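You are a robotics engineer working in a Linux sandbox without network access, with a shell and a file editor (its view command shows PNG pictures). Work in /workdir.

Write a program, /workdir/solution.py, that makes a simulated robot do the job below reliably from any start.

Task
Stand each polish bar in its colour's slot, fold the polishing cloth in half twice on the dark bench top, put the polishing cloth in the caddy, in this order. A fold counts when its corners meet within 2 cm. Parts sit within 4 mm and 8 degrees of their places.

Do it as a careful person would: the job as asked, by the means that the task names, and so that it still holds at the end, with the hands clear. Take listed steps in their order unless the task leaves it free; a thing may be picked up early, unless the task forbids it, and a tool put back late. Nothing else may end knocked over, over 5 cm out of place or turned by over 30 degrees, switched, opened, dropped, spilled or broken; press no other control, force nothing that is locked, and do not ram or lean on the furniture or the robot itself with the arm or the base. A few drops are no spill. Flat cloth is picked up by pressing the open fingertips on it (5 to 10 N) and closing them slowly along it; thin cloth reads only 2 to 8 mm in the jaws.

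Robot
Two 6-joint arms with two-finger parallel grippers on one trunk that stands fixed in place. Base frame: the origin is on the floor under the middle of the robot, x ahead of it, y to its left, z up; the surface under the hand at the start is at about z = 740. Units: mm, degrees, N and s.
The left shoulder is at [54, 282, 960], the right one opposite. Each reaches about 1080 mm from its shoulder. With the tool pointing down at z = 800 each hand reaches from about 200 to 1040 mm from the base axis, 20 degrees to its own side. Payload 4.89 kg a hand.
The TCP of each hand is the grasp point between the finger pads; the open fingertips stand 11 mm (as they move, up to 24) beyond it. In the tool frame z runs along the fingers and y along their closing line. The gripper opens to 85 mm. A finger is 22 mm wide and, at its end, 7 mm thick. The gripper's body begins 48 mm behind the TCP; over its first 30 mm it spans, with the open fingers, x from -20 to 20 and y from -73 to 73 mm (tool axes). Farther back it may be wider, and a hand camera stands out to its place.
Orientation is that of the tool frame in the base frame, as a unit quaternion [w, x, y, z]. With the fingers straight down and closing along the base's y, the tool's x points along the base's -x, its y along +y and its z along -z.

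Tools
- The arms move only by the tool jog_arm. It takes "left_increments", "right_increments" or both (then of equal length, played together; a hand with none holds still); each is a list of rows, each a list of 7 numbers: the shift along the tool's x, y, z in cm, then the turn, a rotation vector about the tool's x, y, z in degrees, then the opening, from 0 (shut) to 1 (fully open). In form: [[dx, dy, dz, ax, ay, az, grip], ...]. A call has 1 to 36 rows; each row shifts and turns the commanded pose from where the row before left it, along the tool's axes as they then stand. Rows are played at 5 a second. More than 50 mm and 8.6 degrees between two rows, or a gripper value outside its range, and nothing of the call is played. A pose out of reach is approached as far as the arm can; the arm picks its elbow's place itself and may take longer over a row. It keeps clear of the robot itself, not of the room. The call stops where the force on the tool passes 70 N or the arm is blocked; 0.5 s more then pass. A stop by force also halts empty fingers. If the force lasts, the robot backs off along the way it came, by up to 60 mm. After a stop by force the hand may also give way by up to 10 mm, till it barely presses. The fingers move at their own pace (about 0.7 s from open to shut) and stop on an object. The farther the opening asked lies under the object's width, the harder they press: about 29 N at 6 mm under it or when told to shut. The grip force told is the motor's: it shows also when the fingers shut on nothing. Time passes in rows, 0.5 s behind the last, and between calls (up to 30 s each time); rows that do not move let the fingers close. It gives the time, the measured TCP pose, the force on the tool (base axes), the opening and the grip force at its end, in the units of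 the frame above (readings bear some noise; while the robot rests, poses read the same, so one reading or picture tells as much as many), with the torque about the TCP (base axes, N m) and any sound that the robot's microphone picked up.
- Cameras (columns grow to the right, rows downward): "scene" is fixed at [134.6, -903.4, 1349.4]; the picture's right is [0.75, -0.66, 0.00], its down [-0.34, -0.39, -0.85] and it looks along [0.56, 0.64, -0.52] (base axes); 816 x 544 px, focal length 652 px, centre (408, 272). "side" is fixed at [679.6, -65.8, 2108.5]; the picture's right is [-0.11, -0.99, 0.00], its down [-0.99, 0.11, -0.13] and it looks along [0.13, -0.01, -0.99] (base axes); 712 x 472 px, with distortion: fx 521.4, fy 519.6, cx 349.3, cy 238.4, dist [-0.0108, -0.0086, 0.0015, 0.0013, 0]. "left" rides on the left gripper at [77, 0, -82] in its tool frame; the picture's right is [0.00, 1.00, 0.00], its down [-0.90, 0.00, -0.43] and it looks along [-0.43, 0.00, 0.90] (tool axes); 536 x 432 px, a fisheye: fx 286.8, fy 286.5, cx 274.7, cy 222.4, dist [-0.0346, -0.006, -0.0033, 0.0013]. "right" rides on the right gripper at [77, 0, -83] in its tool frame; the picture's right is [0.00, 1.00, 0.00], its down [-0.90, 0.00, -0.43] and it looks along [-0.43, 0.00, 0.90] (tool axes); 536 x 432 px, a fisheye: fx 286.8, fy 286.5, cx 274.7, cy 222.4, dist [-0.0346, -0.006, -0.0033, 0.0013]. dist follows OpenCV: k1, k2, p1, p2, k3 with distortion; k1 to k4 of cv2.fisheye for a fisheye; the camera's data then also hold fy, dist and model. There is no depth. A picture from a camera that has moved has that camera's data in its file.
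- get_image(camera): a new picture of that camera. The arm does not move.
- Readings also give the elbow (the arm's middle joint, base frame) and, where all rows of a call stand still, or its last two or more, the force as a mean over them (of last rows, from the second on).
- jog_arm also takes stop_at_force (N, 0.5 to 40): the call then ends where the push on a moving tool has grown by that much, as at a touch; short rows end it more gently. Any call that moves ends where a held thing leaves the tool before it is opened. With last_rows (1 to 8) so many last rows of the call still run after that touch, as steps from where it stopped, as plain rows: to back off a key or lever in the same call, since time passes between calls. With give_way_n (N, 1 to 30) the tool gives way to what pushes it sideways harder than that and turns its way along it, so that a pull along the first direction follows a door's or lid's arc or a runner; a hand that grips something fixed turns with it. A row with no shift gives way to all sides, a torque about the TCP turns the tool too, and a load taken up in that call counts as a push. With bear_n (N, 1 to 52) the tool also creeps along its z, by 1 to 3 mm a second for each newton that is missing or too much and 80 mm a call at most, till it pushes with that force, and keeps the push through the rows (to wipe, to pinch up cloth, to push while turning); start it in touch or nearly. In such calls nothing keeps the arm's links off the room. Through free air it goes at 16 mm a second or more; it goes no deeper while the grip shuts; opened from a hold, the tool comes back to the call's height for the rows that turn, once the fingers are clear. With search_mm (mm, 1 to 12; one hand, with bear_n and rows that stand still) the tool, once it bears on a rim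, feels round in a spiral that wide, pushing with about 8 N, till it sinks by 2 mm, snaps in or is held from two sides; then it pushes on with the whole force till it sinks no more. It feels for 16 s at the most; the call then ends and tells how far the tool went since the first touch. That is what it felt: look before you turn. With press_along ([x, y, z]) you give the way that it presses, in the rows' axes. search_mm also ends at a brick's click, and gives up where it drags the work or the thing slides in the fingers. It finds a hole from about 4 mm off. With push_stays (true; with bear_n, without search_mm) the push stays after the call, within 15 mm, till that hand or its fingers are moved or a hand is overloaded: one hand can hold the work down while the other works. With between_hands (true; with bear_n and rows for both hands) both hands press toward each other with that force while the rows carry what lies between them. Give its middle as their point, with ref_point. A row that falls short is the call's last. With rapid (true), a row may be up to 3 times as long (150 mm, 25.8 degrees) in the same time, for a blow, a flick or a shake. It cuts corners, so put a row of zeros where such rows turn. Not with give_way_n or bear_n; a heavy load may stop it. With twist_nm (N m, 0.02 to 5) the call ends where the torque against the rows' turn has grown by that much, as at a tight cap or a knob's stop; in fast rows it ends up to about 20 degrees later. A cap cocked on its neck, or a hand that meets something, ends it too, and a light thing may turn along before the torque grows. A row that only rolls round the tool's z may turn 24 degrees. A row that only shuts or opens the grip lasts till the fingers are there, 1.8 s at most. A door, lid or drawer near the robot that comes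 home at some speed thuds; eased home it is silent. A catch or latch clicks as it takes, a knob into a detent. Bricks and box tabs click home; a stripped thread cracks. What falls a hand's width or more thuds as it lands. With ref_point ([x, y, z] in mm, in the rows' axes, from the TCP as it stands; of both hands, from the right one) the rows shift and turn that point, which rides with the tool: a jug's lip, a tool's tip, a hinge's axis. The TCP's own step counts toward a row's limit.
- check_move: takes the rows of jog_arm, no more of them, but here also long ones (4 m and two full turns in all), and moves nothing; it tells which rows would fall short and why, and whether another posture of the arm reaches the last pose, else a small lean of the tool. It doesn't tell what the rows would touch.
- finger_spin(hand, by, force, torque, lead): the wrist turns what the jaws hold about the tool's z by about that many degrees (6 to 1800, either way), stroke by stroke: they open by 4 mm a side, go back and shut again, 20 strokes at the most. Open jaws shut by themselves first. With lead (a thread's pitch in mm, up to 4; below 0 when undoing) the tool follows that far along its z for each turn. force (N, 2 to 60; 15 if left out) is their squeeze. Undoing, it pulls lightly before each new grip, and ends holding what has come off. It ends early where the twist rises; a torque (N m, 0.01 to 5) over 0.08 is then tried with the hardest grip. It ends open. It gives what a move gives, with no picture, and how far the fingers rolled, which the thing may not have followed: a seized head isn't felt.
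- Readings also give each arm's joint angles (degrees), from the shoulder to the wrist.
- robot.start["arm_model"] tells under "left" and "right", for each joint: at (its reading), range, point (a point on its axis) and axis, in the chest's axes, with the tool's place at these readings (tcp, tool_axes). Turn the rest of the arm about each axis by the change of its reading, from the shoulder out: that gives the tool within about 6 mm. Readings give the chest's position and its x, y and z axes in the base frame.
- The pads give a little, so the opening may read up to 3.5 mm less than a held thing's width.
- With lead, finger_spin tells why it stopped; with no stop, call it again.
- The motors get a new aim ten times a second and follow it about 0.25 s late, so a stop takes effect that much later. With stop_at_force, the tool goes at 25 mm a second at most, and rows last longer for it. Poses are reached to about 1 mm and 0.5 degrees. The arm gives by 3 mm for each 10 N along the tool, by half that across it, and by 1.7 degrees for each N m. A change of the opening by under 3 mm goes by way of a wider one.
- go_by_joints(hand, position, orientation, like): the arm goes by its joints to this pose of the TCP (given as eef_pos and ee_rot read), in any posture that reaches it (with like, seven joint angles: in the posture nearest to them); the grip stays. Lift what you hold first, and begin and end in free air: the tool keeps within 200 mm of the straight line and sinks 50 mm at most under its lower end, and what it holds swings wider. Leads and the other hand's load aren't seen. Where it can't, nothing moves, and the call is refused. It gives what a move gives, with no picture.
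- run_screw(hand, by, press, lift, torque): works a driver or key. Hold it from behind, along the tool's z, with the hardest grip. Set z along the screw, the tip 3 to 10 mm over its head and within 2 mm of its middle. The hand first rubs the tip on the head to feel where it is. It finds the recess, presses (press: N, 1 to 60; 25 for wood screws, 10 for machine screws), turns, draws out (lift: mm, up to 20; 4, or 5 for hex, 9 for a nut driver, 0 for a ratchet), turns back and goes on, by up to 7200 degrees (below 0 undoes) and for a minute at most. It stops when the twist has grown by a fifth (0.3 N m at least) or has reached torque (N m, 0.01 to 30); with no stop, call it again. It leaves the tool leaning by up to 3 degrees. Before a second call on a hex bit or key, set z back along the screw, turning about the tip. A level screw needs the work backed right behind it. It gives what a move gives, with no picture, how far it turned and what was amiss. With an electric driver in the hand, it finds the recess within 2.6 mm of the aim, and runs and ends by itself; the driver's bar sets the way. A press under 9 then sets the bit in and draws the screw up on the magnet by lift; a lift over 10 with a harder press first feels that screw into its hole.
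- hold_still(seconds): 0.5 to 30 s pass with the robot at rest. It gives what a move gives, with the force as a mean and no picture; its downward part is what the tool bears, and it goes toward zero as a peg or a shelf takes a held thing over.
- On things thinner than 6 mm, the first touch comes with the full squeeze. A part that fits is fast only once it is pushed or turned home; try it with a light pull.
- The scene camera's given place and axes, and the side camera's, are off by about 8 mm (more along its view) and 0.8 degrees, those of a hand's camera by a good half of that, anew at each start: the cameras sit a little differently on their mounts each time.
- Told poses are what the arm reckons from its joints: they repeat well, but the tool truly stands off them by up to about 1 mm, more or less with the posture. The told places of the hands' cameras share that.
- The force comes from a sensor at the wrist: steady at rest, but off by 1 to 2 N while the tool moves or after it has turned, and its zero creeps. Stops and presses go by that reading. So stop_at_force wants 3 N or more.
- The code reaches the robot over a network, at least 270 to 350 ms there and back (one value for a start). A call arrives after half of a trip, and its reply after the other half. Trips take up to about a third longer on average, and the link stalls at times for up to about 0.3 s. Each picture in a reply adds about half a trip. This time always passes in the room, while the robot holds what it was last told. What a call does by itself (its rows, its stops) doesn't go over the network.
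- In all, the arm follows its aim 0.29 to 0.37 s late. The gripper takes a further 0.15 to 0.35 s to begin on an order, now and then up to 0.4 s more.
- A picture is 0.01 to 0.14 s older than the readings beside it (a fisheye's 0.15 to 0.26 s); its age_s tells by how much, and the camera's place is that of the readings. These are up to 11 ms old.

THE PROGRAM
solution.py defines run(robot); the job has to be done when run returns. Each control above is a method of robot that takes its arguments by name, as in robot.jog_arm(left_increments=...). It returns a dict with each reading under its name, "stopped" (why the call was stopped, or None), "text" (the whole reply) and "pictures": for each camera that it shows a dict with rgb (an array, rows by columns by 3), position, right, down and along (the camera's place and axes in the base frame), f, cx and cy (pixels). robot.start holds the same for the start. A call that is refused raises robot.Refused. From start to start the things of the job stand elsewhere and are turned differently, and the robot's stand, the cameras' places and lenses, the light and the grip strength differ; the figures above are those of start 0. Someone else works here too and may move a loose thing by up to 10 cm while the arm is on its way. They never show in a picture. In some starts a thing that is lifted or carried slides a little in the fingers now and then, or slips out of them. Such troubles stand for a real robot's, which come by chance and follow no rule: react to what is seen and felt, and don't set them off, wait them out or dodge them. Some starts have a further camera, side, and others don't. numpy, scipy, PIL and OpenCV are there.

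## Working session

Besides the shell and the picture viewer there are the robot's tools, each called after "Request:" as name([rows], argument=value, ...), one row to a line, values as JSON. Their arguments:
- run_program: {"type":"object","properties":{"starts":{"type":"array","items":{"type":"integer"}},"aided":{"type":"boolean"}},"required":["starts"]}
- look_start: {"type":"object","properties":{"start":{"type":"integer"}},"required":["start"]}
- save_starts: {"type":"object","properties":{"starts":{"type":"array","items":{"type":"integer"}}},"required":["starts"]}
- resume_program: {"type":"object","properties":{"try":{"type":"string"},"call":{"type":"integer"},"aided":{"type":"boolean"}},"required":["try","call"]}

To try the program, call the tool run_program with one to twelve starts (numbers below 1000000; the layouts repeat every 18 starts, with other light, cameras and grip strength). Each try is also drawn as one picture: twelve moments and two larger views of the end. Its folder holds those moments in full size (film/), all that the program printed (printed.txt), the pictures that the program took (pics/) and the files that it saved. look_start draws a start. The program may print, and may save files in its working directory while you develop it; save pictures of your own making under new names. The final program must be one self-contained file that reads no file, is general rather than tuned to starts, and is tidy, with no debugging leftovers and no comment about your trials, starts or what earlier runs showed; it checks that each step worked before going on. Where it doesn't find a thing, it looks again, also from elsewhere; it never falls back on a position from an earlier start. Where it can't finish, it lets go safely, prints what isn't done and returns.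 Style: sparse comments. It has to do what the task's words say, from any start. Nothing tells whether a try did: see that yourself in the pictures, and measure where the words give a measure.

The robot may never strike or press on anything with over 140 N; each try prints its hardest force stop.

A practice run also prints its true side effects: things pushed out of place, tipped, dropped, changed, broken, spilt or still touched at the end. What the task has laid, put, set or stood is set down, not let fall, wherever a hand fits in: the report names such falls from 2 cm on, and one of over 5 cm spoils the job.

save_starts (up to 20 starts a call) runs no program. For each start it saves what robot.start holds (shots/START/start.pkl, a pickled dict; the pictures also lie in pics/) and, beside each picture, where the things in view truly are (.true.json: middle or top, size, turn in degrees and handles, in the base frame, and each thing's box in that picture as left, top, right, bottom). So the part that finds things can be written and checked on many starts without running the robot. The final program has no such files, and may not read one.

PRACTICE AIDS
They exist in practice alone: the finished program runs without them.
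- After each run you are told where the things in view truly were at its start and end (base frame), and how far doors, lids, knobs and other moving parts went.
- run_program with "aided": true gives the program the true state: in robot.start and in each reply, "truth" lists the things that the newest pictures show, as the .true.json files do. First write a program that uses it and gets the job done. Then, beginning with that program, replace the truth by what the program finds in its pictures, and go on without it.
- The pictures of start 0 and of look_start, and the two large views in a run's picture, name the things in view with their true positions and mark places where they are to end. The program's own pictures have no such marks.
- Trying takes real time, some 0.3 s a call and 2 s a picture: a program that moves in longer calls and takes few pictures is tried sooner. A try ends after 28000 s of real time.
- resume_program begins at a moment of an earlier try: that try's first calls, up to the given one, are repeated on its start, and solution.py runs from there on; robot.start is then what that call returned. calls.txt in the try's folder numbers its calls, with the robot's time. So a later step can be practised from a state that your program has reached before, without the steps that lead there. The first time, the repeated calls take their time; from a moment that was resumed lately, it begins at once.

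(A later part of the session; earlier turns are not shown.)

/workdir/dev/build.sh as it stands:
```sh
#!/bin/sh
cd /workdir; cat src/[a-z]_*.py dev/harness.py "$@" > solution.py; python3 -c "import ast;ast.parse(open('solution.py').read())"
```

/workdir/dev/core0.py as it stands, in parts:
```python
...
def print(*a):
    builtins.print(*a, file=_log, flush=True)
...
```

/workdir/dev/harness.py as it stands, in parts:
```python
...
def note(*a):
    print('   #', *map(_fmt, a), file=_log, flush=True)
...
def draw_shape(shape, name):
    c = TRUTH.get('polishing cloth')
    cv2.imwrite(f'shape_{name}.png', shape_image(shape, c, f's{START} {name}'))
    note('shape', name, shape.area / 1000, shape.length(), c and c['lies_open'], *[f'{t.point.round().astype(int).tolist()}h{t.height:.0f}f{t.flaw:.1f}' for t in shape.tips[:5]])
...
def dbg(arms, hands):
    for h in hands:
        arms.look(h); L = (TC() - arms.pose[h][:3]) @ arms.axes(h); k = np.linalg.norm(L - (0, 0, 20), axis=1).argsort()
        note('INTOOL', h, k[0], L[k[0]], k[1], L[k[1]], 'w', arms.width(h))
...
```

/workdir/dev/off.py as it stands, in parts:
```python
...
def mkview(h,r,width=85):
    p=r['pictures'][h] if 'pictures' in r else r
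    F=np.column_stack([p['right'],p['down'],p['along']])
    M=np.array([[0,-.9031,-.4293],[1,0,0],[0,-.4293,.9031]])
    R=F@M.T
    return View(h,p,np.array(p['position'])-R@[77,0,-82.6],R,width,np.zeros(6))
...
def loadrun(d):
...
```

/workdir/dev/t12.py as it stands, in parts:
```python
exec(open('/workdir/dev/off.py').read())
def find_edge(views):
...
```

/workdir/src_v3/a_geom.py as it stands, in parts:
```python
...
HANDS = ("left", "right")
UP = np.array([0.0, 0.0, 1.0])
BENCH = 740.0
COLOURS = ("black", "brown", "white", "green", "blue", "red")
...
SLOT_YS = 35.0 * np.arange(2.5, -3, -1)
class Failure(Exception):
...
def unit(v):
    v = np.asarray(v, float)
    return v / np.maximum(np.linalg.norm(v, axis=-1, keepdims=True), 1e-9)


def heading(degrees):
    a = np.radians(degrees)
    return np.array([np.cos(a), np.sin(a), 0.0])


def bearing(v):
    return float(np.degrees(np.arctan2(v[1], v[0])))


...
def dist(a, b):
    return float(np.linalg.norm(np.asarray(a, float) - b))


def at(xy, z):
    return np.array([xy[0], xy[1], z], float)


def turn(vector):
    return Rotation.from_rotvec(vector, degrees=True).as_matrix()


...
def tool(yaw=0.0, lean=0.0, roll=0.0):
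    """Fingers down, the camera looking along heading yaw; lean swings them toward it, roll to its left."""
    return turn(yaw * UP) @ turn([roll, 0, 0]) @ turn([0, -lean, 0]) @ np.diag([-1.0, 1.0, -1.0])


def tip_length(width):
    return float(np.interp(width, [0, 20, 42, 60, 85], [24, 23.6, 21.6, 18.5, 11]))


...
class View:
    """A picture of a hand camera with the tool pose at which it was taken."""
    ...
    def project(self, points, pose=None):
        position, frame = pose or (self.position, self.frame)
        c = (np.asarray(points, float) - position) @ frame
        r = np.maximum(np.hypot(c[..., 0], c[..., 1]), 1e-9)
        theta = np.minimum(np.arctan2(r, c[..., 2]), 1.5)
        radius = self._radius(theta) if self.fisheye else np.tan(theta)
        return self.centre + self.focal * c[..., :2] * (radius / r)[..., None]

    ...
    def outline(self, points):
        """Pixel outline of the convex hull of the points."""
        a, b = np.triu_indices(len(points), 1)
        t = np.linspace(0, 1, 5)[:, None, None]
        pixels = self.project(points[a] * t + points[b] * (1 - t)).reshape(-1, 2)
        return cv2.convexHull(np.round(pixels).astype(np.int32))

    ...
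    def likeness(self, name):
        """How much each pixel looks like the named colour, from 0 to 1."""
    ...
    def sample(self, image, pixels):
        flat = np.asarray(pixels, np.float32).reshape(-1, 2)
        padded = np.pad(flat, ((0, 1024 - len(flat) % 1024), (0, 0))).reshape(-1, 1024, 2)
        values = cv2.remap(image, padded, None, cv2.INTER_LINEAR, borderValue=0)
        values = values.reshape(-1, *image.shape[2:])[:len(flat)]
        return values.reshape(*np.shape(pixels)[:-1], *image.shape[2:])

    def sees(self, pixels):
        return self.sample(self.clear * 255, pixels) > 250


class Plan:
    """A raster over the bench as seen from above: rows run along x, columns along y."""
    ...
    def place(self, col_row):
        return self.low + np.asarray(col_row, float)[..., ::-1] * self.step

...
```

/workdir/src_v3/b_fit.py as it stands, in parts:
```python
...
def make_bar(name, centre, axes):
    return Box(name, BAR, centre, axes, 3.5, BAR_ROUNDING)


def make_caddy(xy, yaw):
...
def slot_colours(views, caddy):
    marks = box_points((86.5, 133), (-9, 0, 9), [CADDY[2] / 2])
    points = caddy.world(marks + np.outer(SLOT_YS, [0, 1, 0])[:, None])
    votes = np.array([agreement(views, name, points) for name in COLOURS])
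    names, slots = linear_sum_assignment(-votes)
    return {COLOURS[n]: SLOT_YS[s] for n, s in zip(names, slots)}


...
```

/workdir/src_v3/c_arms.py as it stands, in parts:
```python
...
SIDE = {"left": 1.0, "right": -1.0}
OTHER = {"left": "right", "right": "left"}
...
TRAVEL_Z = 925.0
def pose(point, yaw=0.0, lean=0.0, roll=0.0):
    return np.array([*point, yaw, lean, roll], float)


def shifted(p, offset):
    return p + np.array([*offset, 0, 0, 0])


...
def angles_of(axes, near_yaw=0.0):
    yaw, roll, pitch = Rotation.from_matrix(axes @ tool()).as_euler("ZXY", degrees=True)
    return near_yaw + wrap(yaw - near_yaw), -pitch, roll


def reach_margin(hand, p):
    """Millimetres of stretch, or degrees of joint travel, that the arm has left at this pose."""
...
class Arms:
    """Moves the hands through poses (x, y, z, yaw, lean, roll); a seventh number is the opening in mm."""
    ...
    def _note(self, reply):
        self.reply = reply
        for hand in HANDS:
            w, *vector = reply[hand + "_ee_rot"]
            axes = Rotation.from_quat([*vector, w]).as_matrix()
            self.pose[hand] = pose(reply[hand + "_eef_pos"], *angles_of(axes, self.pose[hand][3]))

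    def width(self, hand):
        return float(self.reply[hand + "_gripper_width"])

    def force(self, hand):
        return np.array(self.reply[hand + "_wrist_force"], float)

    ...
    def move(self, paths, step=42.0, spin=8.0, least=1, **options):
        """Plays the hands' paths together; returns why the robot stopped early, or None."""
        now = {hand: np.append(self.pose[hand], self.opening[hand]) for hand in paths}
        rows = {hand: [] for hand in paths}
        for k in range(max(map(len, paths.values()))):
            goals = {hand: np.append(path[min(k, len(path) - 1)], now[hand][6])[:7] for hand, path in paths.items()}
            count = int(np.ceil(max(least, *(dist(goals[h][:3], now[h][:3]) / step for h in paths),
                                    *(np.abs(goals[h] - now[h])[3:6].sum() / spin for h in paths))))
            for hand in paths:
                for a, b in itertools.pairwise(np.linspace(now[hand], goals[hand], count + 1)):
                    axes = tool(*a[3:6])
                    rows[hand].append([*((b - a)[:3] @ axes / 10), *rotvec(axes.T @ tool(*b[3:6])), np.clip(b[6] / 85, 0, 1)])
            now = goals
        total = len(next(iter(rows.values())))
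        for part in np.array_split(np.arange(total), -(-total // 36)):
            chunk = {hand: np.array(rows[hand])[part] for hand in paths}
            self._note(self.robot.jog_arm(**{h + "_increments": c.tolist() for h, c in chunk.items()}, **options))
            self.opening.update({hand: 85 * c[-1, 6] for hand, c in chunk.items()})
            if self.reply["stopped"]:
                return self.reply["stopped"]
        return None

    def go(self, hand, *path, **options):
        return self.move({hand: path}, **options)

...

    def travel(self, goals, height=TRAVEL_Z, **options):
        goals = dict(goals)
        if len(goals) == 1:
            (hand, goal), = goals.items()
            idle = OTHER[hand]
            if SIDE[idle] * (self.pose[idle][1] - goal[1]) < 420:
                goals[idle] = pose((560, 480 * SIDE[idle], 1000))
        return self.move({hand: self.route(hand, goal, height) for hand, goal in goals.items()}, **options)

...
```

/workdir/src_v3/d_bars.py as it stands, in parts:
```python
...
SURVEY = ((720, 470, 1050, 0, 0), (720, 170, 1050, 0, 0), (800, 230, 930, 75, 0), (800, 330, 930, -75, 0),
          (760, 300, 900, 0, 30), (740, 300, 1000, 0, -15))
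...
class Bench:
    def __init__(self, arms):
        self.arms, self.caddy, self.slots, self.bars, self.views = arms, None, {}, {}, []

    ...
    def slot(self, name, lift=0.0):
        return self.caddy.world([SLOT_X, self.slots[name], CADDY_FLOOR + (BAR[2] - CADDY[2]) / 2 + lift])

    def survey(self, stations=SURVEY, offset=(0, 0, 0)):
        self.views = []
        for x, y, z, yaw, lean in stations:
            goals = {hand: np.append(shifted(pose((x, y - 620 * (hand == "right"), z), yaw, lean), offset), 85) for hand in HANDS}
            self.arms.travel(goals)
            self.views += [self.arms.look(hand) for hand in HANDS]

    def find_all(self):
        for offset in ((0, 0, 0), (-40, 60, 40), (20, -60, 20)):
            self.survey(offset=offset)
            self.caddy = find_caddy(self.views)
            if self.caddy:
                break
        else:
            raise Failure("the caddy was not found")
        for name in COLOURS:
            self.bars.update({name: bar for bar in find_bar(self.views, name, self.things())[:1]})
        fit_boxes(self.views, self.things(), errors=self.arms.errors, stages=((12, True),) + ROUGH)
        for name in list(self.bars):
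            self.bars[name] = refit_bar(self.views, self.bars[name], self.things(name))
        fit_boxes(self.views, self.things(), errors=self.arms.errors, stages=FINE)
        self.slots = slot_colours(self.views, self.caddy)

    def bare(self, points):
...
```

View /workdir/dev/t.png

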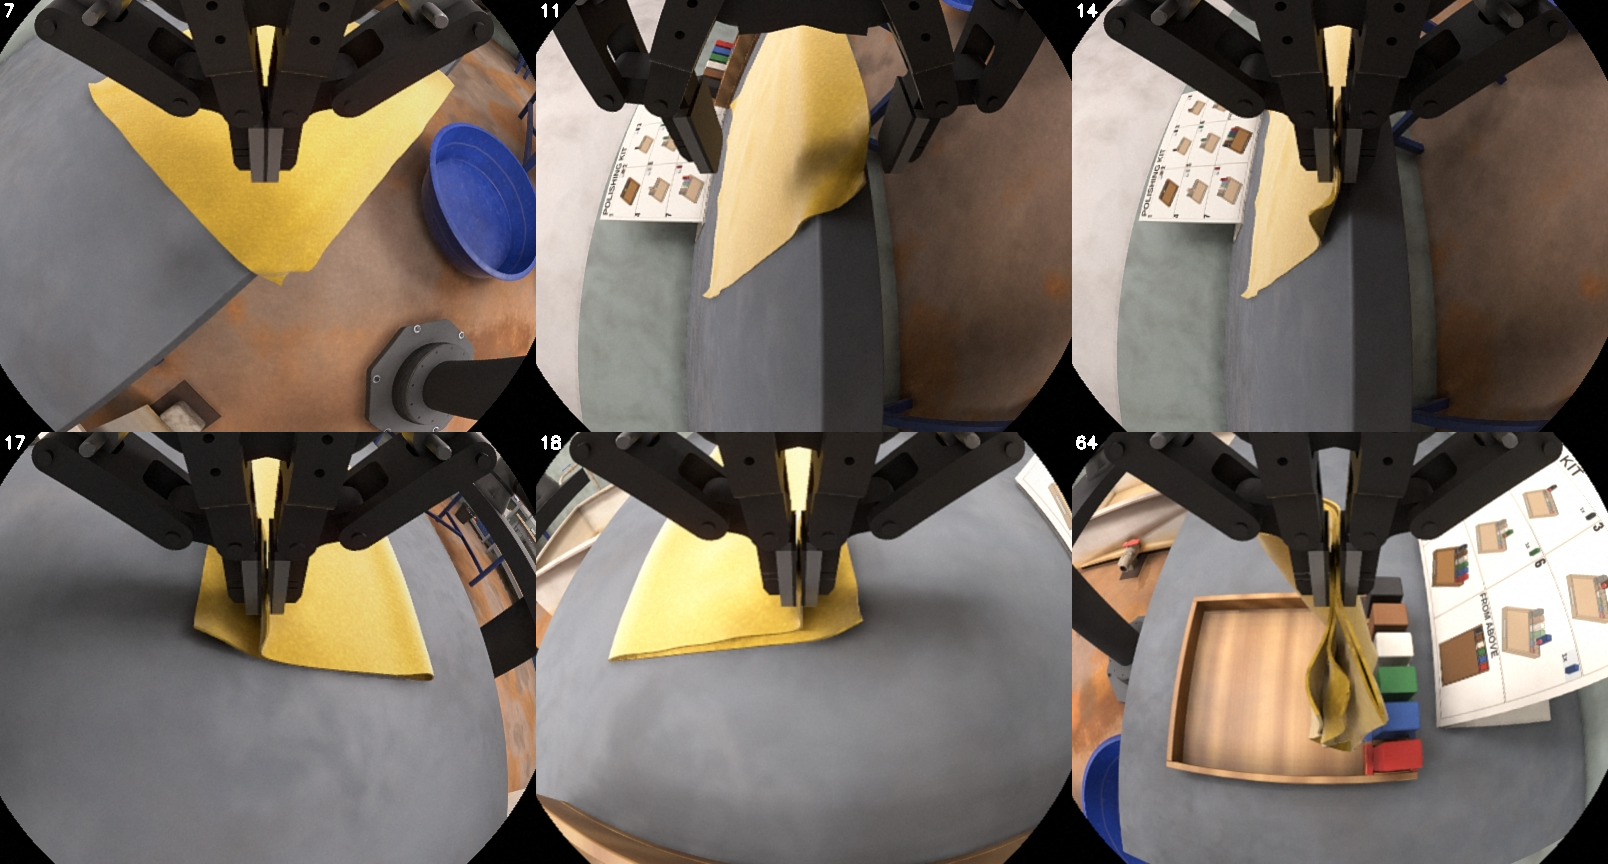

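```bash
cd /workdir; cat > src/e_shape.py <<'E'


# ---------------------------------------------------------------- seeing the cloth

def fit_line(points):
    middle = points.mean(0)
    way = np.linalg.svd(points - middle, full_matrices=False)[2][0]
    return middle, way * np.sign(way @ (points[-1] - points[0]))


def cross(a, b):
    return a[0] * b[1] - a[1] * b[0]


def resampled(ring, step):
    """The closed outline, smoothed, counter-clockwise and in even steps."""
    if cv2.contourArea(ring.astype(np.float32), oriented=True) < 0:
        ring = ring[::-1]
    ring = ndimage.gaussian_filter1d(ring, 1.0, axis=0, mode="wrap")
    ring = np.vstack([ring, ring[:1]])
    run = np.concatenate([[0], np.cumsum(np.linalg.norm(np.diff(ring, axis=0), axis=1))])
    return np.column_stack([np.interp(np.arange(0, run[-1], step), run, column) for column in ring.T])


class Shape:
    """The cloth from above; each spot is taken from the view that is most nearly over it."""

    def __init__(self, views, plan, level=BENCH + 1):
        self.plan, points = plan, plan.points(level)
        best, cloth = np.full(plan.shape, np.inf), np.zeros(plan.shape, bool)
        for view in views:
            pixels = view.project(points)
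            slant = np.linalg.norm(plan.xy - view.position[:2], axis=-1) / (view.position[2] - level)
            better = view.sees(pixels) & (slant < best)
            cloth[better], best[better] = view.sample(view.likeness("cloth"), pixels[better]) > 0.5, slant[better]
        cloth = cv2.morphologyEx(cloth.astype(np.uint8), cv2.MORPH_OPEN, np.ones((3, 3), np.uint8))
        contours = cv2.findContours(cloth, cv2.RETR_EXTERNAL, cv2.CHAIN_APPROX_NONE)[0]
        self.area = max(map(cv2.contourArea, contours), default=0) * plan.step ** 2
        self.found = self.area > 3000
        if self.found:
            contour = max(contours, key=cv2.contourArea)
            self.outline = resampled(plan.place(contour[:, 0]), 1.5)
            self.depth = plan.step * ndimage.distance_transform_edt(cv2.fillPoly(0 * cloth, [contour], 1))
            self.centre = plan.xy[self.depth > 0].mean(0)

    def extreme(self, way):
        return self.outline[(self.outline @ heading(way)[:2]).argmax()]

    def inside(self, wanted, margin):
        """The spot near the wanted one that has about this much cloth on all sides."""
        cost = np.linalg.norm((self.plan.xy - wanted) * (2, 1), axis=-1) + 4 * np.maximum(margin - self.depth, 0)
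        return self.plan.xy[self.depth > 0][cost[self.depth > 0].argmin()]

    def corner(self, way):
        """The corner toward this bearing as its two sides give it, and a measure in mm of how spoilt it is."""
        point = self.extreme(way)
        for _ in range(3):
            ring = np.roll(self.outline, -np.linalg.norm(self.outline - point, axis=1).argmin(), 0)
            (a, u), (b, v) = fit_line(ring[14:50]), fit_line(ring[-14:-50:-1])
            point = a + u * cross(b - a, v) / max(cross(u, v), 0.3)
        skew = abs(np.degrees(np.arctan2(cross(u, v), u @ v)) - 90)
        return point, np.linalg.norm(self.outline - point, axis=1).min() + max(skew - 14, 0)

    def front(self):
        """The left and the right one of the corners nearest the robot, and their flaws."""
        return map(np.array, zip(self.corner(135), self.corner(-135)))

    def box(self):
        """The sides of the smallest rectangle round the cloth, the shorter first, and the longer one's bearing."""
        _, sides, angle = cv2.minAreaRect(self.outline.astype(np.float32))
        return sorted(sides), angle + 90 * (sides[1] > sides[0])


def find_edge(views):
    """How far ahead the bench's front edge runs."""
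    points, score = Plan((400, -150), (850, 350), 0.5).points(BENCH)[:, ::20], 0
    for view in views:
        pixels = view.project(points)
        colour, seen = view.sample(view.colour, pixels), view.sees(pixels)
        step = np.minimum(np.linalg.norm(colour[8:] - colour[:-8], axis=-1), 40)
        top = ndimage.uniform_filter1d(view.sample(view.likeness("bench"), pixels), 40, axis=0, origin=-20)[8:]
        score = score + (step * top * seen[8:] * seen[:-8]).sum(1)
    return points[4:-4, 0, 0][ndimage.gaussian_filter1d(score, 3).argmax()]
E
cat > src/f_cloth.py <<'E'


# ---------------------------------------------------------------- handling the cloth

CLOTH = np.array([298.0, 328.0])
OVERHANG = 23.0  # the cloth is slid this far past the bench's edge, where the jaws can take it flat
TOE_IN, TAKING, LANDING, TRAILING = 15.0, 65.0, 55.0, -20.0


class Slip(Exception):
    pass


def holding(hand, point, roll=0.0, opening=0.0, yaw=None, lean=TOE_IN):
    """The pose with the fingertips at this point, swung forward by roll, and farther if the reach needs it."""
    yaw, options = -90 * SIDE[hand] if yaw is None else yaw, []
    for tilt in range(0, max(int(70 - roll), 1), 3):
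        axes = turn([0, -tilt, 0]) @ tool(yaw, lean, roll * SIDE[hand])
        options.append(np.append(pose(point - tip_length(opening) * axes[:, 2], *angles_of(axes, yaw)), opening))
        if reach_margin(hand, options[-1]) > 3:
            break
    return max(options, key=lambda p: reach_margin(hand, p))


class Cloth:
    def __init__(self, bench):
        self.bench, self.arms, self.edge = bench, bench.arms, bench.edge
        self.holders, self.near = [], None
        self.side = -np.sign(bench.caddy.centre[1])
        self.inner, self.outer = HANDS[::-1] if self.side > 0 else HANDS

    def middle(self, width):
        """The y at which two hands this far apart work clear of the caddy."""
        return self.side * max((self.side * self.bench.caddy.corners()[:, 1]).max() + 115 + width / 2, 0)

    def tips(self, hand):
        return self.arms.pose[hand][:3] + tip_length(self.arms.width(hand)) * self.arms.axes(hand)[:, 2]

    def follow(self, *steps, **options):
        """Moves the hands through the steps together, and makes sure that they still hold the cloth."""
        stop = self.arms.move({hand: [step[hand] for step in steps] for hand in steps[0]}, **options)
        held, self.holders = self.holders, [hand for hand in self.holders if self.arms.width(hand) > 0.6]
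        if held != self.holders:
            note('SLIP', held, self.holders)
            raise Slip
        return stop

    def travel(self, goals, height=TRAVEL_Z):
        self.arms.travel(goals, height, park=not self.holders)

    def shape(self, views, near):
        shape = Shape(views, Plan((self.edge - 70, near[1] - 400), (max(near[0], self.edge) + 440, near[1] + 400), 1.5))
        draw_shape(self, shape, views)
        return shape

    def search(self):
        self.let_go(self.holders)
        for offset in (None, (0, 0, 0), (40, 80, 30))[self.near is not None:]:
            if offset:
                self.bench.survey(SURVEY[:2] + SURVEY[-1:], offset)
            shape = Shape(self.bench.views, Plan((self.edge - 40, -750), (1350, 750), 4))
            if shape.found:
                self.near = at(shape.centre, BENCH)[:2] - (70, 0)
                return
        raise Failure("the cloth was not found")

    def look(self, hands=HANDS, width=300.0, depths=(0,)):
        """The cloth as seen from over its front side, and from as much farther on as the depths tell."""
        for _ in range(4):
            if self.near is None:
                self.search()
            views, apart = [], max(width, 230) / 2 * (len(hands) - 1)
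            for depth in depths:
                x = min(self.near[0] + depth + 77, 900)
                self.travel({h: holding(h, (x, self.near[1] + SIDE[h] * apart, 950), opening=85, yaw=0, lean=0) for h in hands})
                views += [self.arms.look(hand) for hand in hands]
            shape, before = self.shape(views, self.near), self.near
            if not shape.found:
                self.search()
                continue
            front = shape.outline[shape.outline[:, 0] < shape.outline[:, 0].min() + 60]
            self.near = np.array([front[:, 0].min(), (front[:, 1].min() + front[:, 1].max()) / 2])
            if before[0] - 55 < self.near[0] < before[0] + 170 and abs(self.near[1] - before[1]) < 130:
                return shape
        raise Failure("the cloth could not be made out")

    def tow(self, spots, pivot, goal, turned=0.0):
        """Slides the cloth under shut fingertips till the pivot is at the goal; a hand that holds it goes along."""
        arms, along = self.arms, {}
        for hand in self.holders:
            start = self.tips(hand)
            span = start[:2] + (goal[0] - pivot[0], 0) - goal
            along[hand] = start, at(goal + unit(span) * min(np.linalg.norm(span), dist(start[:2], pivot)), start[2])

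        def step(t, z):
            spin, poses = turn(t * turned * UP)[:2, :2], {}
            for hand, spot in spots.items():
                point = at(pivot + t * (goal - pivot) + spin @ (spot - pivot), BENCH + z[hand])
                poses[hand] = holding(hand, point, yaw=-45 * SIDE[hand] + (t - 0.5) * turned, lean=0)
            return poses

        def level(z):
            return dict.fromkeys(spots, z)

        self.travel(step(0, level(75)), 860)
        self.follow(step(0, level(18)), step=20)
        rest = {hand: arms.force(hand)[2] for hand in spots}
        self.follow(step(0, level(1)), step=5)
        z = {hand: 1 - np.clip(0.3 * (5 - arms.force(hand)[2] + rest[hand]), -8, 3) for hand in spots}
        note('press', *z.values())
        shares = np.linspace(0, 1, 2 + int(abs(turned) / 10))
        self.follow(*(step(t, z) | {h: holding(h, a + t * (b - a), TRAILING) for h, (a, b) in along.items()} for t in shares), step=12, spin=4)
        self.follow(step(1, level(70)), step=20)

    def clamp(self, ys):
        """Shuts the jaws flat on the cloth where it stands out over the edge; returns whether all of them hold it."""
        def step(x, height, opening):
            return {hand: holding(hand, (self.edge + x, y, BENCH + height), TAKING, opening) for hand, y in ys.items()}

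        self.travel(step(-65, 60, 70), 860)
        self.follow(step(-60, 6, 70), step=20)
        if not self.follow(step(-3, 6, 70), step=12):
            self.follow(step(-3, 6, 0), least=6)
            dbg(self.arms, ys)
            if all(self.arms.width(hand) > 0.6 for hand in ys):
                self.holders += list(ys)
                return True
            self.follow(step(-3, 6, 40), least=4)
        self.follow(step(-65, 6, 40), step(-65, 70, 40), step=20)
        return False

    def let_go(self, hands, opening=16):
        """Opens the jaws a little and draws them off the cloth the way they point."""
        hands, self.holders = list(hands), [hand for hand in self.holders if hand not in hands]
        steps = [{}, {}, {}]
        for hand in hands:
            back = -self.arms.axes(hand)[:, 2]
            lift = UP * opening / 2 * np.hypot(*back[:2]) * 0.6
            away = 30 * unit(back * (1, 1, 0.4))
            for step, offset in zip(steps, (lift, lift + away, lift + away * 1.3 + 60 * UP)):
                step[hand] = np.append(shifted(self.arms.pose[hand], offset), opening)
        for step in steps * bool(hands):
            if self.follow(step, step=10 + 10 * (step is steps[-1]), least=4):
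                self.follow(step, step=10)

    def line(self, x, height, span, roll=0.0, y=None):
        """Both hands side by side."""
        y = self.middle(span) if y is None else y
        return {h: holding(h, (self.edge + x, y + SIDE[h] * span / 2, BENCH + height), roll) for h in HANDS}

    def draw_on(self, span, length):
        """Lets the cloth hang before the bench and draws it over the edge, which smooths its free end."""
        self.follow(self.line(-70, length + 25, span), self.line(-70, 130, span), self.line(length - 95, 110, span, TRAILING), step=24)

    def lay_down(self, span, length):
        self.follow(self.line(length - 50, 50, span, TRAILING), self.line(length - 28, 10, span, TRAILING), step=18)
        self.near = np.array([self.edge, self.middle(span)])

    def lay_from_one(self):
        """Hangs the cloth over the bench and draws it out; returns the bearing in which its end trails."""
        hand, = self.holders
        start, run = np.array([self.edge + 20, self.middle(300) - 110 * SIDE[hand]]), np.array([330, 260 * SIDE[hand]])
        here = self.tips(hand)
        self.follow({hand: holding(hand, here + (10, 0, 70), 40)}, {hand: holding(hand, at(here + (50, 0, 0), BENCH + 300))},
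                    *({hand: holding(hand, at(start + t * run, BENCH + 450 - 350 * t), TRAILING * t)} for t in (0, 0.33, 0.67, 1)), step=30)
        self.near = start + 0.15 * run
        return bearing(-run)

    def lay_from_two(self):
        """Stretches the cloth between the hands and lays it out; the hand that has held it longer lets go."""
        here = {hand: self.tips(hand) for hand in HANDS}
        span = max(dist(here["left"][:2], here["right"][:2]) - 8, 130)
        y = (here["left"][1] + here["right"][1]) / 2
        self.follow({h: holding(h, at(here[h], BENCH + 110), 40 * (h == self.holders[1])) for h in HANDS}, self.line(40, 370, span, y=y), step=28)
        self.follow(self.line(40, 370, 430, y=y), step=2.5, stop_at_force=4)
        span = dist(*map(self.tips, HANDS)) - 10
        length = float(np.interp(span, (200, 270, 310, 370), (340, 310, 290, 250)))
        note('stretched', span + 10)
        self.follow(self.line(40, 370, span, y=y), step=10)
        self.draw_on(span, length)
        self.lay_down(span, length)
        hand = self.holders[0]
        self.let_go([hand], 30)
        return 180 - 15 * SIDE[hand]

    def spread(self):
        """Takes the tip that trails behind, hand after hand, till two neighbouring corners are held and the cloth lies open."""
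        way = 180.0
        for _ in range(36):
            try:
                if way is None:
                    way = self.lay_from_one() if self.holders else 180.0
                hand = OTHER[self.holders[0]] if self.holders else self.outer
                shape = self.look([hand])
                corners, flaws = shape.front()
                if flaws.max() < 25 and 270 < dist(*corners) < 350 and shape.area > 0.7 * CLOTH.prod():
                    return self.let_go(self.holders, 30)
                tip = shape.extreme(way)
                ys = [self.tips(holder)[1] + 130 * SIDE[hand] for holder in self.holders] + [self.middle(0)] * (hand == self.inner and not self.holders)
                goal = np.array([self.edge - OVERHANG - 4, SIDE[hand] * max([SIDE[hand] * y for y in ys[:len(self.holders)]] + [SIDE[hand] * tip[1]])])
                goal[1] = self.side * max(self.side * goal[1], self.side * self.middle(0))
                if abs(tip[0] - goal[0]) > 8 or abs(tip[1] - goal[1]) > 30:
                    wanted = np.array([max(tip[0] + 50, self.edge + 25), tip[1]])
                    self.tow({hand: shape.inside(wanted, 14)}, tip, goal)
                    self.near = goal
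                elif self.clamp({hand: shape.inside((self.edge - 10, tip[1]), 10)[1]}):
                    way = self.lay_from_two() if len(self.holders) == 2 else self.lay_from_one()
            except Slip:
                way = None
        raise Failure("the cloth could not be spread out")

    def present(self, width):
        """Slides the cloth's front side out over the edge; returns its corners and their flaws, or None."""
        for _ in range(5):
            shape = self.look(width=width)
            corners, flaws = shape.front()
            across, pivot = corners[0] - corners[1], corners.mean(0)
            note('front', corners, flaws)
            if flaws.max() > 35 or abs(np.linalg.norm(across) - width) > 45:
                return None
            goal = np.array([self.edge - OVERHANG, np.clip(pivot[1], *(self.middle(width) + np.array([-30, 120])[::int(self.side)] * self.side))])
            if np.abs(corners[:, 0] - goal[0]).max() < 7 and abs(pivot[1] - goal[1]) < 20:
                return corners, flaws
            onward = heading(bearing(across) - 90)[:2] * max(50, self.edge + 25 - corners[:, 0].min())
            spots = {h: corner + onward - 35 * SIDE[h] * unit(across) for h, corner in zip(HANDS, corners)}
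            self.tow(spots if width > 220 else {self.inner: pivot + 1.3 * onward}, pivot, goal, 90 - bearing(across))
            self.near = goal
        return None

    def fold(self, width, length=None):
        """Takes the front side, draws the cloth onto the bench and brings that side back onto the trailing one.

        Returns the cloth's width and length, or None. A single layer with spoilt corners is turned over instead."""
        front = self.present(width)
        if front is None:
            return None
        corners, flaws = front
        single, width = length is None, dist(*corners)
        length = length or CLOTH[int(width < CLOTH.mean())]
        ys = {hand: corner[1] - SIDE[hand] * (19 + 1.3 * max(flaw - 4, 0)) for hand, corner, flaw in zip(HANDS, corners, flaws)}
        if not self.clamp(ys):
            return None
        offsets = np.array([self.tips(hand)[:2] for hand in HANDS]) - corners
        span, y, run = ys["left"] - ys["right"], np.mean(list(ys.values())), length - 2 * offsets[:, 0].mean()
        self.follow(self.line(5, 45, span, 55, y), self.line(30, 130, span, 25, y), self.line(30, length, span), step=24)
        self.draw_on(span, length + 25)
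        self.follow(self.line(35 + run / 2, 10 + 0.4 * run, span), step=18)
        self.near = np.array([self.edge + 20, self.middle(span)])
        shape = self.shape([self.arms.look(hand) for hand in HANDS], self.near)
        ends, end_flaws = shape.front() if shape.found else (0 * corners, flaws + 99)
        note('ends', ends, end_flaws, width, dist(*ends))
        if single and (max(*flaws, *end_flaws) > 7 or abs(dist(*ends) - width) > 16):
            self.lay_down(span, length - 15)
            self.let_go(HANDS, 30)
            return None
        goals = ends + offsets
        goals = goals.mean(0) + np.outer((1, -1), unit(goals[0] - goals[1])) * span / 2
        self.follow(*({h: holding(h, at(goal + (ahead * run, 0), BENCH + (10 if single else 12) + rise * run), roll) for h, goal in zip(HANDS, goals)}
                      for ahead, rise, roll in ((0.45, 0.39, 5), (0.3, 0.31, 30), (0.12, 0.15, 50), (0, 0, LANDING))), step=14)
        dbg(self.arms, HANDS)
        self.let_go(HANDS)
        self.near = ends.mean(0)
        return width, length
E
python3 - <<'E'
import re
p='/workdir/src/c_arms.py'; s=open(p).read()
s=s.replace("def travel(self, goals, height=TRAVEL_Z, **options):","def travel(self, goals, height=TRAVEL_Z, park=True, **options):").replace("        if len(goals) == 1:\n","        if park and len(goals) == 1:\n")
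open(p,'w').write(s)
p='/workdir/src/d_bars.py'; s=open(p).read()
s=s.replace("self.arms, self.caddy, self.slots, self.bars, self.views = arms, None, {}, {}, []","self.arms, self.edge, self.caddy, self.slots, self.bars, self.views = arms, None, None, {}, {}, []")
s=s.replace("        self.slots = slot_colours(self.views, self.caddy)\n","        self.slots, self.edge = slot_colours(self.views, self.caddy), find_edge(self.views)\n")
open(p,'w').write(s)
E
```

```text
(no output)
```

```bash
cd /workdir; cat > dev/mock.py <<'E'
exec(open('/workdir/dev/off.py').read())
def note(*a): print('  #', *[np.round(x,1).tolist() if isinstance(x,(np.ndarray,float)) else x for x in a])
def dbg(*a): pass
def draw_shape(*a): pass
def gaps(): return ''
def TC(): return ''
V0=loadrun('runs/015_start12')[23]
class Fake:
    n=0
    def __init__(s):
        s.P={h:(np.array([600,300*SIDE[h],1000.]),tool()) for h in HANDS}; s.w=dict.fromkeys(HANDS,85.); s.start=s.reply(); s.poly=None; s.script=[]
    def reply(s):
        r={'stopped':None}
        for h in HANDS:
            q=Rotation.from_matrix(s.P[h][1]).as_quat(); r[h+'_ee_rot']=[q[3],*q[:3]]; r[h+'_eef_pos']=s.P[h][0].tolist(); r[h+'_gripper_width']=max(s.w[h],1.5); r[h+'_wrist_force']=[0,0,0]
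        return r
    def jog_arm(s,**k):
        s.n+=1
        for h in HANDS:
            rows=k.get(h+'_increments',[]); low=1e9; m=1e9
            if k.get('stop_at_force')==4: rows=rows[:2]
            for row in rows:
                assert np.linalg.norm(row[:3])<=5 and np.linalg.norm(row[3:6])<=8.6,row
                p,R=s.P[h]; s.P[h]=(p+R@row[:3]*10,R@turn(row[3:6])); s.w[h]=85*row[6]
                q=pose(s.P[h][0],*angles_of(s.P[h][1])); m=min(m,reach_margin(h,q))
            if rows: print(s.n,h[0],len(rows),q.round().astype(int).tolist(),round(s.w[h]),'margin',round(m),'!!!!!'*bool(m<0))
        return s.reply()
    def get_image(s,camera):
        p,R=s.P[camera]; F=R@np.array([[0,-.9031,-.4293],[1,0,0],[0,-.4293,.9031]])
        pic=dict(rgb=np.full((432,536,3),130,np.uint8),f=286.8,fy=286.5,cx=274.7,cy=222.4,model='fisheye',dist=[-0.0346,-0.006,-0.0033,0.0013],position=p+R@[77,0,-82],right=F[:,0],down=F[:,1],along=F[:,2])
        v=View(camera,pic,p,R,85,np.zeros(6)); t=np.linspace(0,1,30)[:,None]; Q=np.array(s.script[0],float)
        pts=np.vstack([a+t*(b-a) for a,b in zip(Q,np.roll(Q,-1,0))]); px=v.project(np.c_[pts,np.full(len(pts),741)])
        cv2.fillPoly(pic['rgb'],[np.round(px*8).astype(np.int32)],(250,220,70),cv2.LINE_AA,3)
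        return {'pictures':{camera:pic}}
E_=float(sys.argv[1]); cy=float(sys.argv[2]); cyaw=float(sys.argv[3])
r=Fake(); arms=Arms(r); bench=Bench(arms); bench.edge=E_; bench.caddy=make_caddy((E_+249-59*(cyaw>90),cy),cyaw); bench.slots=dict(zip(COLOURS,SLOT_YS))
bench.bars={n:make_bar(n,bench.slot(n),bench.caddy.axes) for n in COLOURS}
def locate_caddy(*a): pass
c=Cloth(bench); c.near=np.array([850.,280]); m=c.middle
def rect(x,y,d,w): return [(E_+x,y-w/2),(E_+x+d,y-w/2),(E_+x+d,y+w/2),(E_+x,y+w/2)]
def kite(x,y): return [(E_+x,y),(E_+x+120,y-70),(E_+x+200,y),(E_+x+120,y+70)]
r.script=[kite(210,280),kite(-27,280),kite(70,m(300)-50),kite(-27,m(300)-50),rect(10,m(300),298,328),rect(10,m(300),298,328),rect(-23,m(300),298,328),rect(20,m(300),150,328),rect(20,m(300),146,328),rect(0,m(180),328,146),rect(-23,m(180),328,146),rect(20,m(110),160,146),rect(20,m(110),160,146),rect(20,m(110),160,146),rect(-23,m(110),160,146)]
def draw_shape(cl,shape,views): print('   SHAPE',len(r.script),shape.area,*[x.round(1).tolist() for x in shape.front()]); r.script.pop(0)
t=time.process_time(); c.pack(); print(time.process_time()-t)
E
python3 dev/mock.py 645 -270 0 2>&1 | cut -c1-150 | tail -210
```

```text
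1 l 10 [900, 280, 961, 0, 0, 0] 85 margin 20 
   SHAPE 15 14441.625 [[853.6, 280.0], [853.6, 280.0]] [19.1, 19.1]
2 l 8 [906, 280, 839, -45, 0, 0] 0 margin 20 
3 l 3 [906, 280, 782, -45, 0, 0] 0 margin 46 
4 l 4 [906, 280, 765, -45, 0, 0] 0 margin 50 
  # press -0.5
5 l 21 [667, 280, 764, -45, 0, 0] 0 margin 51 
6 l 4 [667, 280, 834, -45, 0, 0] 0 margin 65 
7 l 10 [695, 280, 961, 0, 0, 0] 85 margin 65 
   SHAPE 14 14418.0 [[616.9, 279.8], [616.9, 279.8]] [18.6, 18.6]
8 l 25 [566, 283, 806, -90, 15, 65] 70 margin 35 
9 l 3 [571, 283, 752, -90, 15, 65] 70 margin 39 
10 l 5 [628, 283, 752, -90, 15, 65] 70 margin 40 
11 l 6 [621, 285, 756, -90, 15, 65] 0 margin 41 
12 l 22 [667, 29, 1200, -90, 15, 0] 0 margin 42 
13 l 21 [991, 263, 863, -90, 15, 10] 0 margin 5 
14 r 12 [792, 36, 961, 0, 0, 0] 85 margin 10 
   SHAPE 13 14400.0 [[713.7, 57.2], [713.7, 57.2]] [19.4, 19.4]
15 r 8 [768, 54, 839, 45, 0, 0] 0 margin 10 
16 r 3 [768, 54, 782, 45, 0, 0] 0 margin 51 
17 r 4 [768, 54, 765, 45, 0, 0] 0 margin 55 
  # press -0.5
18 l 10 [899, 263, 863, -90, 15, -11] 0 margin 4 
18 r 10 [668, 54, 764, 45, 0, 0] 0 margin 56 
19 r 4 [668, 54, 834, 45, 0, 0] 0 margin 65 
20 r 10 [695, 55, 961, 0, 0, 0] 85 margin 65 
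   SHAPE 12 14420.25 [[616.8, 57.2], [616.8, 57.2]] [17.3, 17.3]
21 r 25 [566, 53, 806, 90, 15, -65] 70 margin 29 
22 r 3 [571, 53, 752, 90, 15, -65] 70 margin 45 
23 r 5 [628, 53, 752, 90, 15, -65] 70 margin 46 
24 r 6 [621, 51, 756, 90, 15, -65] 0 margin 48 
25 l 18 [685, 320, 1133, -90, 15, 0] 0 margin 15 
25 r 18 [685, -6, 1133, 90, 15, 0] 0 margin 50 
26 l 2 [685, 325, 1133, -90, 15, 0] 0 margin 50 
26 r 2 [685, -11, 1133, 90, 15, 0] 0 margin 51 
  # stretched 324.2
27 l 1 [685, 320, 1133, -90, 15, 0] 0 margin 50 
27 r 1 [685, -6, 1133, 90, 15, 0] 0 margin 51 
28 l 26 [845, 277, 872, -90, 15, -20] 0 margin 17 
28 r 26 [842, -49, 873, 90, 15, 11] 0 margin 12 
29 l 8 [909, 277, 773, -90, 15, -11] 0 margin 9 
29 r 8 [904, -49, 773, 90, 15, -1] 0 margin 6 
30 l 4 [909, 277, 776, -90, 15, -11] 30 margin 8 
31 l 4 [920, 293, 799, -90, 15, -11] 30 margin -4 !!!!!
32 l 4 [923, 298, 866, -90, 15, -11] 30 margin -17 !!!!!
33 l 18 [722, 114, 961, 0, 0, 0] 85 margin -8 !!!!!
   SHAPE 11 91856.25 [[654.5, 272.1], [654.5, -57.9]] [1.5, 0.9]
34 r 4 [904, -49, 776, 90, 15, -1] 30 margin 14 
35 r 4 [903, -66, 800, 90, 15, -1] 30 margin 16 
36 r 4 [902, -71, 868, 90, 15, -1] 30 margin 12 
  # OPEN 36 
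37 l 17 [730, 264, 961, 0, 0, 0] 85 margin 65 
37 r 17 [730, -49, 961, 0, 0, 0] 85 margin 1 
   SHAPE 10 93845.25 [[654.5, 271.1], [654.5, -57.4]] [0.8, 0.8]
  # front [[654.5, 271.1], [654.5, -57.4]] [0.8, 0.8]
38 l 8 [704, 236, 839, -45, 0, 0] 0 margin 65 
38 r 8 [704, -22, 839, 45, 0, 0] 0 margin 65 
39 l 3 [704, 236, 782, -45, 0, 0] 0 margin 65 
39 r 3 [704, -22, 782, 45, 0, 0] 0 margin 65 
40 l 4 [704, 236, 765, -45, 0, 0] 0 margin 65 
40 r 4 [704, -22, 765, 45, 0, 0] 0 margin 65 
  # press -0.5 -0.5
41 l 4 [672, 236, 764, -45, 0, 0] 0 margin 65 
41 r 4 [672, -22, 764, 45, 0, 0] 0 margin 65 
42 l 4 [672, 236, 834, -45, 0, 0] 0 margin 65 
42 r 4 [672, -22, 834, 45, 0, 0] 0 margin 65 
43 l 10 [699, 263, 961, 0, 0, 0] 85 margin 65 
43 r 10 [699, -50, 961, 0, 0, 0] 85 margin 65 
   SHAPE 9 93962.25 [[621.5, 272.3], [621.5, -57.7]] [1.6, 0.8]
  # front [[621.5, 272.3], [621.5, -57.7]] [1.6, 0.8]
44 l 25 [566, 257, 806, -90, 15, 65] 70 margin 43 
44 r 25 [566, -43, 806, 90, 15, -65] 70 margin 33 
45 l 3 [571, 257, 752, -90, 15, 65] 70 margin 44 
45 r 3 [571, -43, 752, 90, 15, -65] 70 margin 54 
46 l 5 [628, 257, 752, -90, 15, 65] 70 margin 44 
46 r 5 [628, -43, 752, 90, 15, -65] 70 margin 55 
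47 l 6 [621, 260, 756, -90, 15, 65] 0 margin 45 
47 r 6 [621, -45, 756, 90, 15, -65] 0 margin 57 
48 l 15 [675, 255, 1061, -90, 15, 0] 0 margin 45 
48 r 15 [675, -49, 1061, 90, 15, 0] 0 margin 51 
49 l 28 [879, 255, 872, -90, 15, -14] 0 margin 9 
49 r 28 [875, -49, 873, 90, 15, 5] 0 margin 6 
50 l 4 [809, 255, 876, -90, 15, 0] 0 margin 41 
50 r 4 [809, -49, 876, 90, 15, 0] 0 margin 26 
   SHAPE 8 44503.875 [[664.9, 271.5], [664.1, -57.0]] [1.6, 1.7]
  # ends [[664.9, 271.5], [664.1, -57.0]] [1.6, 1.7] 330.0 328.5
51 l 14 [666, 259, 763, -90, 15, 55] 0 margin 46 
51 r 14 [666, -45, 763, 90, 15, -55] 0 margin 52 
52 l 4 [666, 259, 767, -90, 15, 55] 16 margin 46 
52 r 4 [666, -45, 767, 90, 15, -55] 16 margin 62 
53 l 4 [639, 268, 775, -90, 15, 55] 16 margin 44 
53 r 4 [638, -54, 775, 90, 15, -55] 16 margin 62 
54 l 4 [631, 271, 837, -90, 15, 55] 16 margin 44 
54 r 4 [630, -57, 837, 90, 15, -55] 16 margin 61 
55 l 24 [742, 272, 961, 0, 0, 0] 85 margin 44 
55 r 24 [742, -58, 961, 0, 0, 0] 85 margin 41 
56 l 6 [891, 272, 961, 0, 0, 0] 85 margin 28 
56 r 6 [889, -58, 961, 0, 9, 0] 85 margin 7 
   SHAPE 7 48450.375 [[664.1, 271.2], [664.6, -57.2]] [1.6, 1.3]
  # CHECK [148.5, 328.5] [149.0, 330.0] 1.0 
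  # FOLD1 56
57 l 15 [738, 229, 839, 0, 0, 0] 0 margin 28 
57 r 15 [738, -15, 839, 90, 0, 0] 0 margin 7 
58 l 3 [738, 229, 782, 0, 0, 0] 0 margin 65 
58 r 3 [738, -15, 782, 90, 0, 0] 0 margin 65 
59 l 4 [738, 229, 765, 0, 0, 0] 0 margin 65 
59 r 4 [738, -15, 765, 90, 0, 0] 0 margin 65 
  # press -0.5 -0.5
60 l 35 [927, 47, 763, -90, 0, 12] 0 margin 4 
60 r 35 [688, 47, 764, 0, 0, 0] 0 margin 65 
61 l 4 [927, 47, 833, -90, 0, 12] 0 margin 5 
61 r 4 [688, 47, 834, 0, 0, 0] 0 margin 65 
62 l 17 [722, 162, 961, 0, 0, 0] 85 margin 1 
62 r 17 [722, -68, 961, 0, 0, 0] 85 margin 65 
   SHAPE 6 49128.75 [[644.2, 121.0], [644.0, -26.9]] [1.5, 1.5]
  # front [[644.2, 121.0], [644.0, -26.9]] [1.5, 1.5]
63 l 11 [560, 480, 1000, 0, 0, 0] 85 margin 65 
63 r 11 [709, 47, 839, 45, 0, 0] 0 margin 65 
64 r 3 [709, 47, 782, 45, 0, 0] 0 margin 65 
65 r 4 [709, 47, 765, 45, 0, 0] 0 margin 65 
  # press -0.5
66 r 3 [687, 47, 764, 45, 0, 0] 0 margin 65 
67 r 4 [687, 47, 834, 45, 0, 0] 0 margin 65 
68 l 13 [699, 162, 961, 0, 0, 0] 85 margin 65 
68 r 13 [699, -68, 961, 0, 0, 0] 85 margin 65 
   SHAPE 5 49090.5 [[621.5, 121.1], [621.5, -26.7]] [1.6, 1.4]
  # front [[621.5, 121.1], [621.5, -26.7]] [1.6, 1.4]
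69 l 25 [566, 106, 806, -90, 15, 65] 70 margin 37 
69 r 25 [566, -12, 806, 90, 15, -65] 70 margin 32 
70 l 3 [571, 106, 752, -90, 15, 65] 70 margin 62 
70 r 3 [571, -12, 752, 90, 15, -65] 70 margin 51 
71 l 5 [628, 106, 752, -90, 15, 65] 70 margin 62 
71 r 5 [628, -12, 752, 90, 15, -65] 70 margin 52 
72 l 6 [621, 108, 756, -90, 15, 65] 0 margin 64 
72 r 6 [621, -14, 756, 90, 15, -65] 0 margin 54 
73 l 16 [675, 73, 1092, -90, 15, 0] 0 margin 50 
73 r 16 [675, -49, 1092, 90, 15, 0] 0 margin 51 
74 l 30 [903, 73, 873, -90, 15, 1] 0 margin 11 
74 r 30 [903, -49, 873, 90, 15, -1] 0 margin 4 
75 l 5 [824, 73, 888, -90, 15, 0] 0 margin 25 
75 r 5 [824, -49, 888, 90, 15, 0] 0 margin 17 
   SHAPE 4 23792.625 [[663.7, 86.0], [663.5, -61.1]] [1.5, 1.7]
  # ends [[663.7, 86.0], [663.5, -61.1]] [1.5, 1.7] 147.7 147.1
76 l 17 [665, 74, 765, -90, 15, 55] 0 margin 51 
76 r 17 [665, -49, 765, 90, 15, -55] 0 margin 52 
77 l 4 [665, 74, 769, -90, 15, 55] 16 margin 64 
77 r 4 [665, -49, 769, 90, 15, -55] 16 margin 62 
78 l 4 [638, 83, 777, -90, 15, 55] 16 margin 64 
78 r 4 [637, -58, 777, 90, 15, -55] 16 margin 62 
79 l 4 [629, 85, 839, -90, 15, 55] 16 margin 64 
79 r 4 [629, -60, 839, 90, 15, -55] 16 margin 62 
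80 l 24 [741, 127, 961, 0, 0, 0] 85 margin 42 
80 r 24 [741, -103, 961, 0, 0, 0] 85 margin 41 
81 l 6 [899, 127, 961, 0, 6, 0] 85 margin 11 
81 r 6 [898, -103, 961, 0, 9, 0] 85 margin 15 
   SHAPE 3 23700.375 [[664.7, 85.9], [663.4, -62.1]] [1.7, 2.4]
  # CHECK [148.5, 162.0] [147.7, 164.2] 1.0 
  # FOLD2 81 True
82 l 6 [741, 127, 961, 0, 0, 0] 85 margin 11 
82 r 6 [741, -103, 961, 0, 0, 0] 85 margin 15 
   SHAPE 2 24086.25 [[664.3, 86.2], [664.7, -62.3]] [2.1, 2.1]
  # front [[664.3, 86.2], [664.7, -62.3]] [2.1, 2.1]
83 l 12 [560, 480, 1000, 0, 0, 0] 85 margin 65 
83 r 12 [730, 12, 839, 45, 0, 0] 0 margin 65 
84 r 3 [730, 12, 782, 45, 0, 0] 0 margin 65 
85 r 4 [730, 12, 765, 45, 0, 0] 0 margin 65 
  # press -0.5
86 r 5 [687, 12, 764, 45, 0, 0] 0 margin 65 
87 r 4 [687, 12, 834, 45, 0, 0] 0 margin 65 
88 l 14 [699, 127, 961, 0, 0, 0] 85 margin 65 
88 r 14 [699, -103, 961, 0, 0, 0] 85 margin 65 
   SHAPE 1 23838.75 [[621.5, 85.9], [621.5, -61.1]] [1.5, 0.8]
  # front [[621.5, 85.9], [621.5, -61.1]] [1.5, 0.8]
89 l 25 [560, 480, 1000, 0, 0, 0] 85 margin 65 
89 r 25 [566, 42, 806, 90, 15, -65] 70 margin 31 
90 r 3 [571, 42, 752, 90, 15, -65] 70 margin 46 
91 r 5 [628, 42, 752, 90, 15, -65] 70 margin 47 
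92 r 6 [621, 40, 756, 90, 15, -65] 0 margin 49 
  # way 0.0 10.0
93 r 35 [938, -243, 929, 90, 15, -3] 0 margin 11 
94 r 16 [812, -243, 799, 90, 15, -26] 0 margin 29 
95 r 5 [801, -243, 779, 90, 15, -26] 0 margin 49 
96 r 4 [801, -243, 782, 90, 15, -26] 18 margin 49 
97 r 4 [780, -256, 799, 90, 15, -26] 18 margin 49 
98 r 4 [774, -259, 864, 90, 15, -26] 18 margin 49 
Traceback (most recent call last):
  File "/workdir/dev/mock.py", line 44, in <module>
    t=time.process_time(); c.pack(); print(time.process_time()-t)
                           ~~~~~~^^
  File "src", line 1403, in pack
  File "src", line 1383, in put_away
  File "src", line 609, in look
  File "/workdir/dev/mock.py", line 31, in get_image
    v=View(camera,pic,p,R,85,np.zeros(6)); t=np.linspace(0,1,30)[:,None]; Q=np.array(s.script[0],float)
                                                                                     ~~~~~~~~^^^
IndexError: list index out of range
```

```bash
cd /workdir; python3 - <<'E'
p='/workdir/src/f_cloth.py'; s=open(p).read()
s=s.replace('''            back = -self.arms.axes(hand)[:, 2]
''','''            back = -tool(self.arms.pose[hand][3], 0, self.arms.pose[hand][5])[:, 2]
''')
open(p,'w').write(s)
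E
sh dev/build.sh dev/x3.py
```

```text
(no output)
```

Request:
resume_program(try="013_start12", call=208, aided=true)

```text
start 12: the program ran to its end; ended at 1849 s after 664 calls; force stops 1, the hardest at 70 N; side effects: kit cloth on the floor; picture: runs/016_start12/film.png
truly, at the start (base frame, mm): black polish bar middle [697.0, -39.0, 777.0], turned 99.0 degrees; brown polish bar middle [877.0, 118.0, 777.0], turned -165.0 degrees; white polish bar middle [644.0, -233.0, 777.0], turned -18.0 degrees; green polish bar middle [769.0, 483.0, 777.0], turned 172.0 degrees; blue polish bar middle [763.0, 123.0, 777.0], turned 106.0 degrees; red polish bar middle [915.0, 187.0, 777.0], turned 103.0 degrees; polishing cloth middle [949.0, 301.0, 760.0], its own corners [[869.0, 365.0, 748.0], [929.0, 310.0, 741.0], [901.0, 261.0, 741.0], [1022.0, 372.0, 744.0]], 22% lying open; dark bench top top [945.0, 10.0, 740.0], turned -90.0 degrees; caddy top [821.0, -320.0, 748.0], turned -90.0 degrees; caddy middle [844.0, -320.0, 758.0], turned -90.0 degrees
truly, at the end (base frame, mm): black polish bar middle [953.0, -233.0, 785.0], turned 90.0 degrees; brown polish bar middle [954.0, -269.0, 785.0], turned 90.0 degrees; white polish bar middle [954.0, -303.0, 785.0], turned -90.0 degrees; green polish bar middle [955.0, -338.0, 785.0], turned 90.0 degrees; blue polish bar middle [954.0, -372.0, 785.0], turned 89.0 degrees; red polish bar middle [954.0, -407.0, 785.0], turned 92.0 degrees; polishing cloth middle [557.0, 63.0, 6.0], its own corners [[583.0, -148.0, 1.0], [387.0, 19.0, 1.0], [545.0, 280.0, 9.0], [613.0, 51.0, 7.0]], 67% lying open; dark bench top top [945.0, 10.0, 740.0], turned -90.0 degrees; caddy top [821.0,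 -320.0, 748.0], turned -90.0 degrees; caddy middle [844.0, -320.0, 758.0], turned -90.0 degrees
le "solution.py", line 1513, in main
    cloth.pack()
    ~~~~~~~~~~^^
  File "solution.py", line 1392, in pack
    self.spread()
    ~~~~~~~~~~~^^
  File "solution.py", line 1285, in spread
    raise Failure("the cloth could not be spread out")
<run_path>.Failure: the cloth could not be spread out
```

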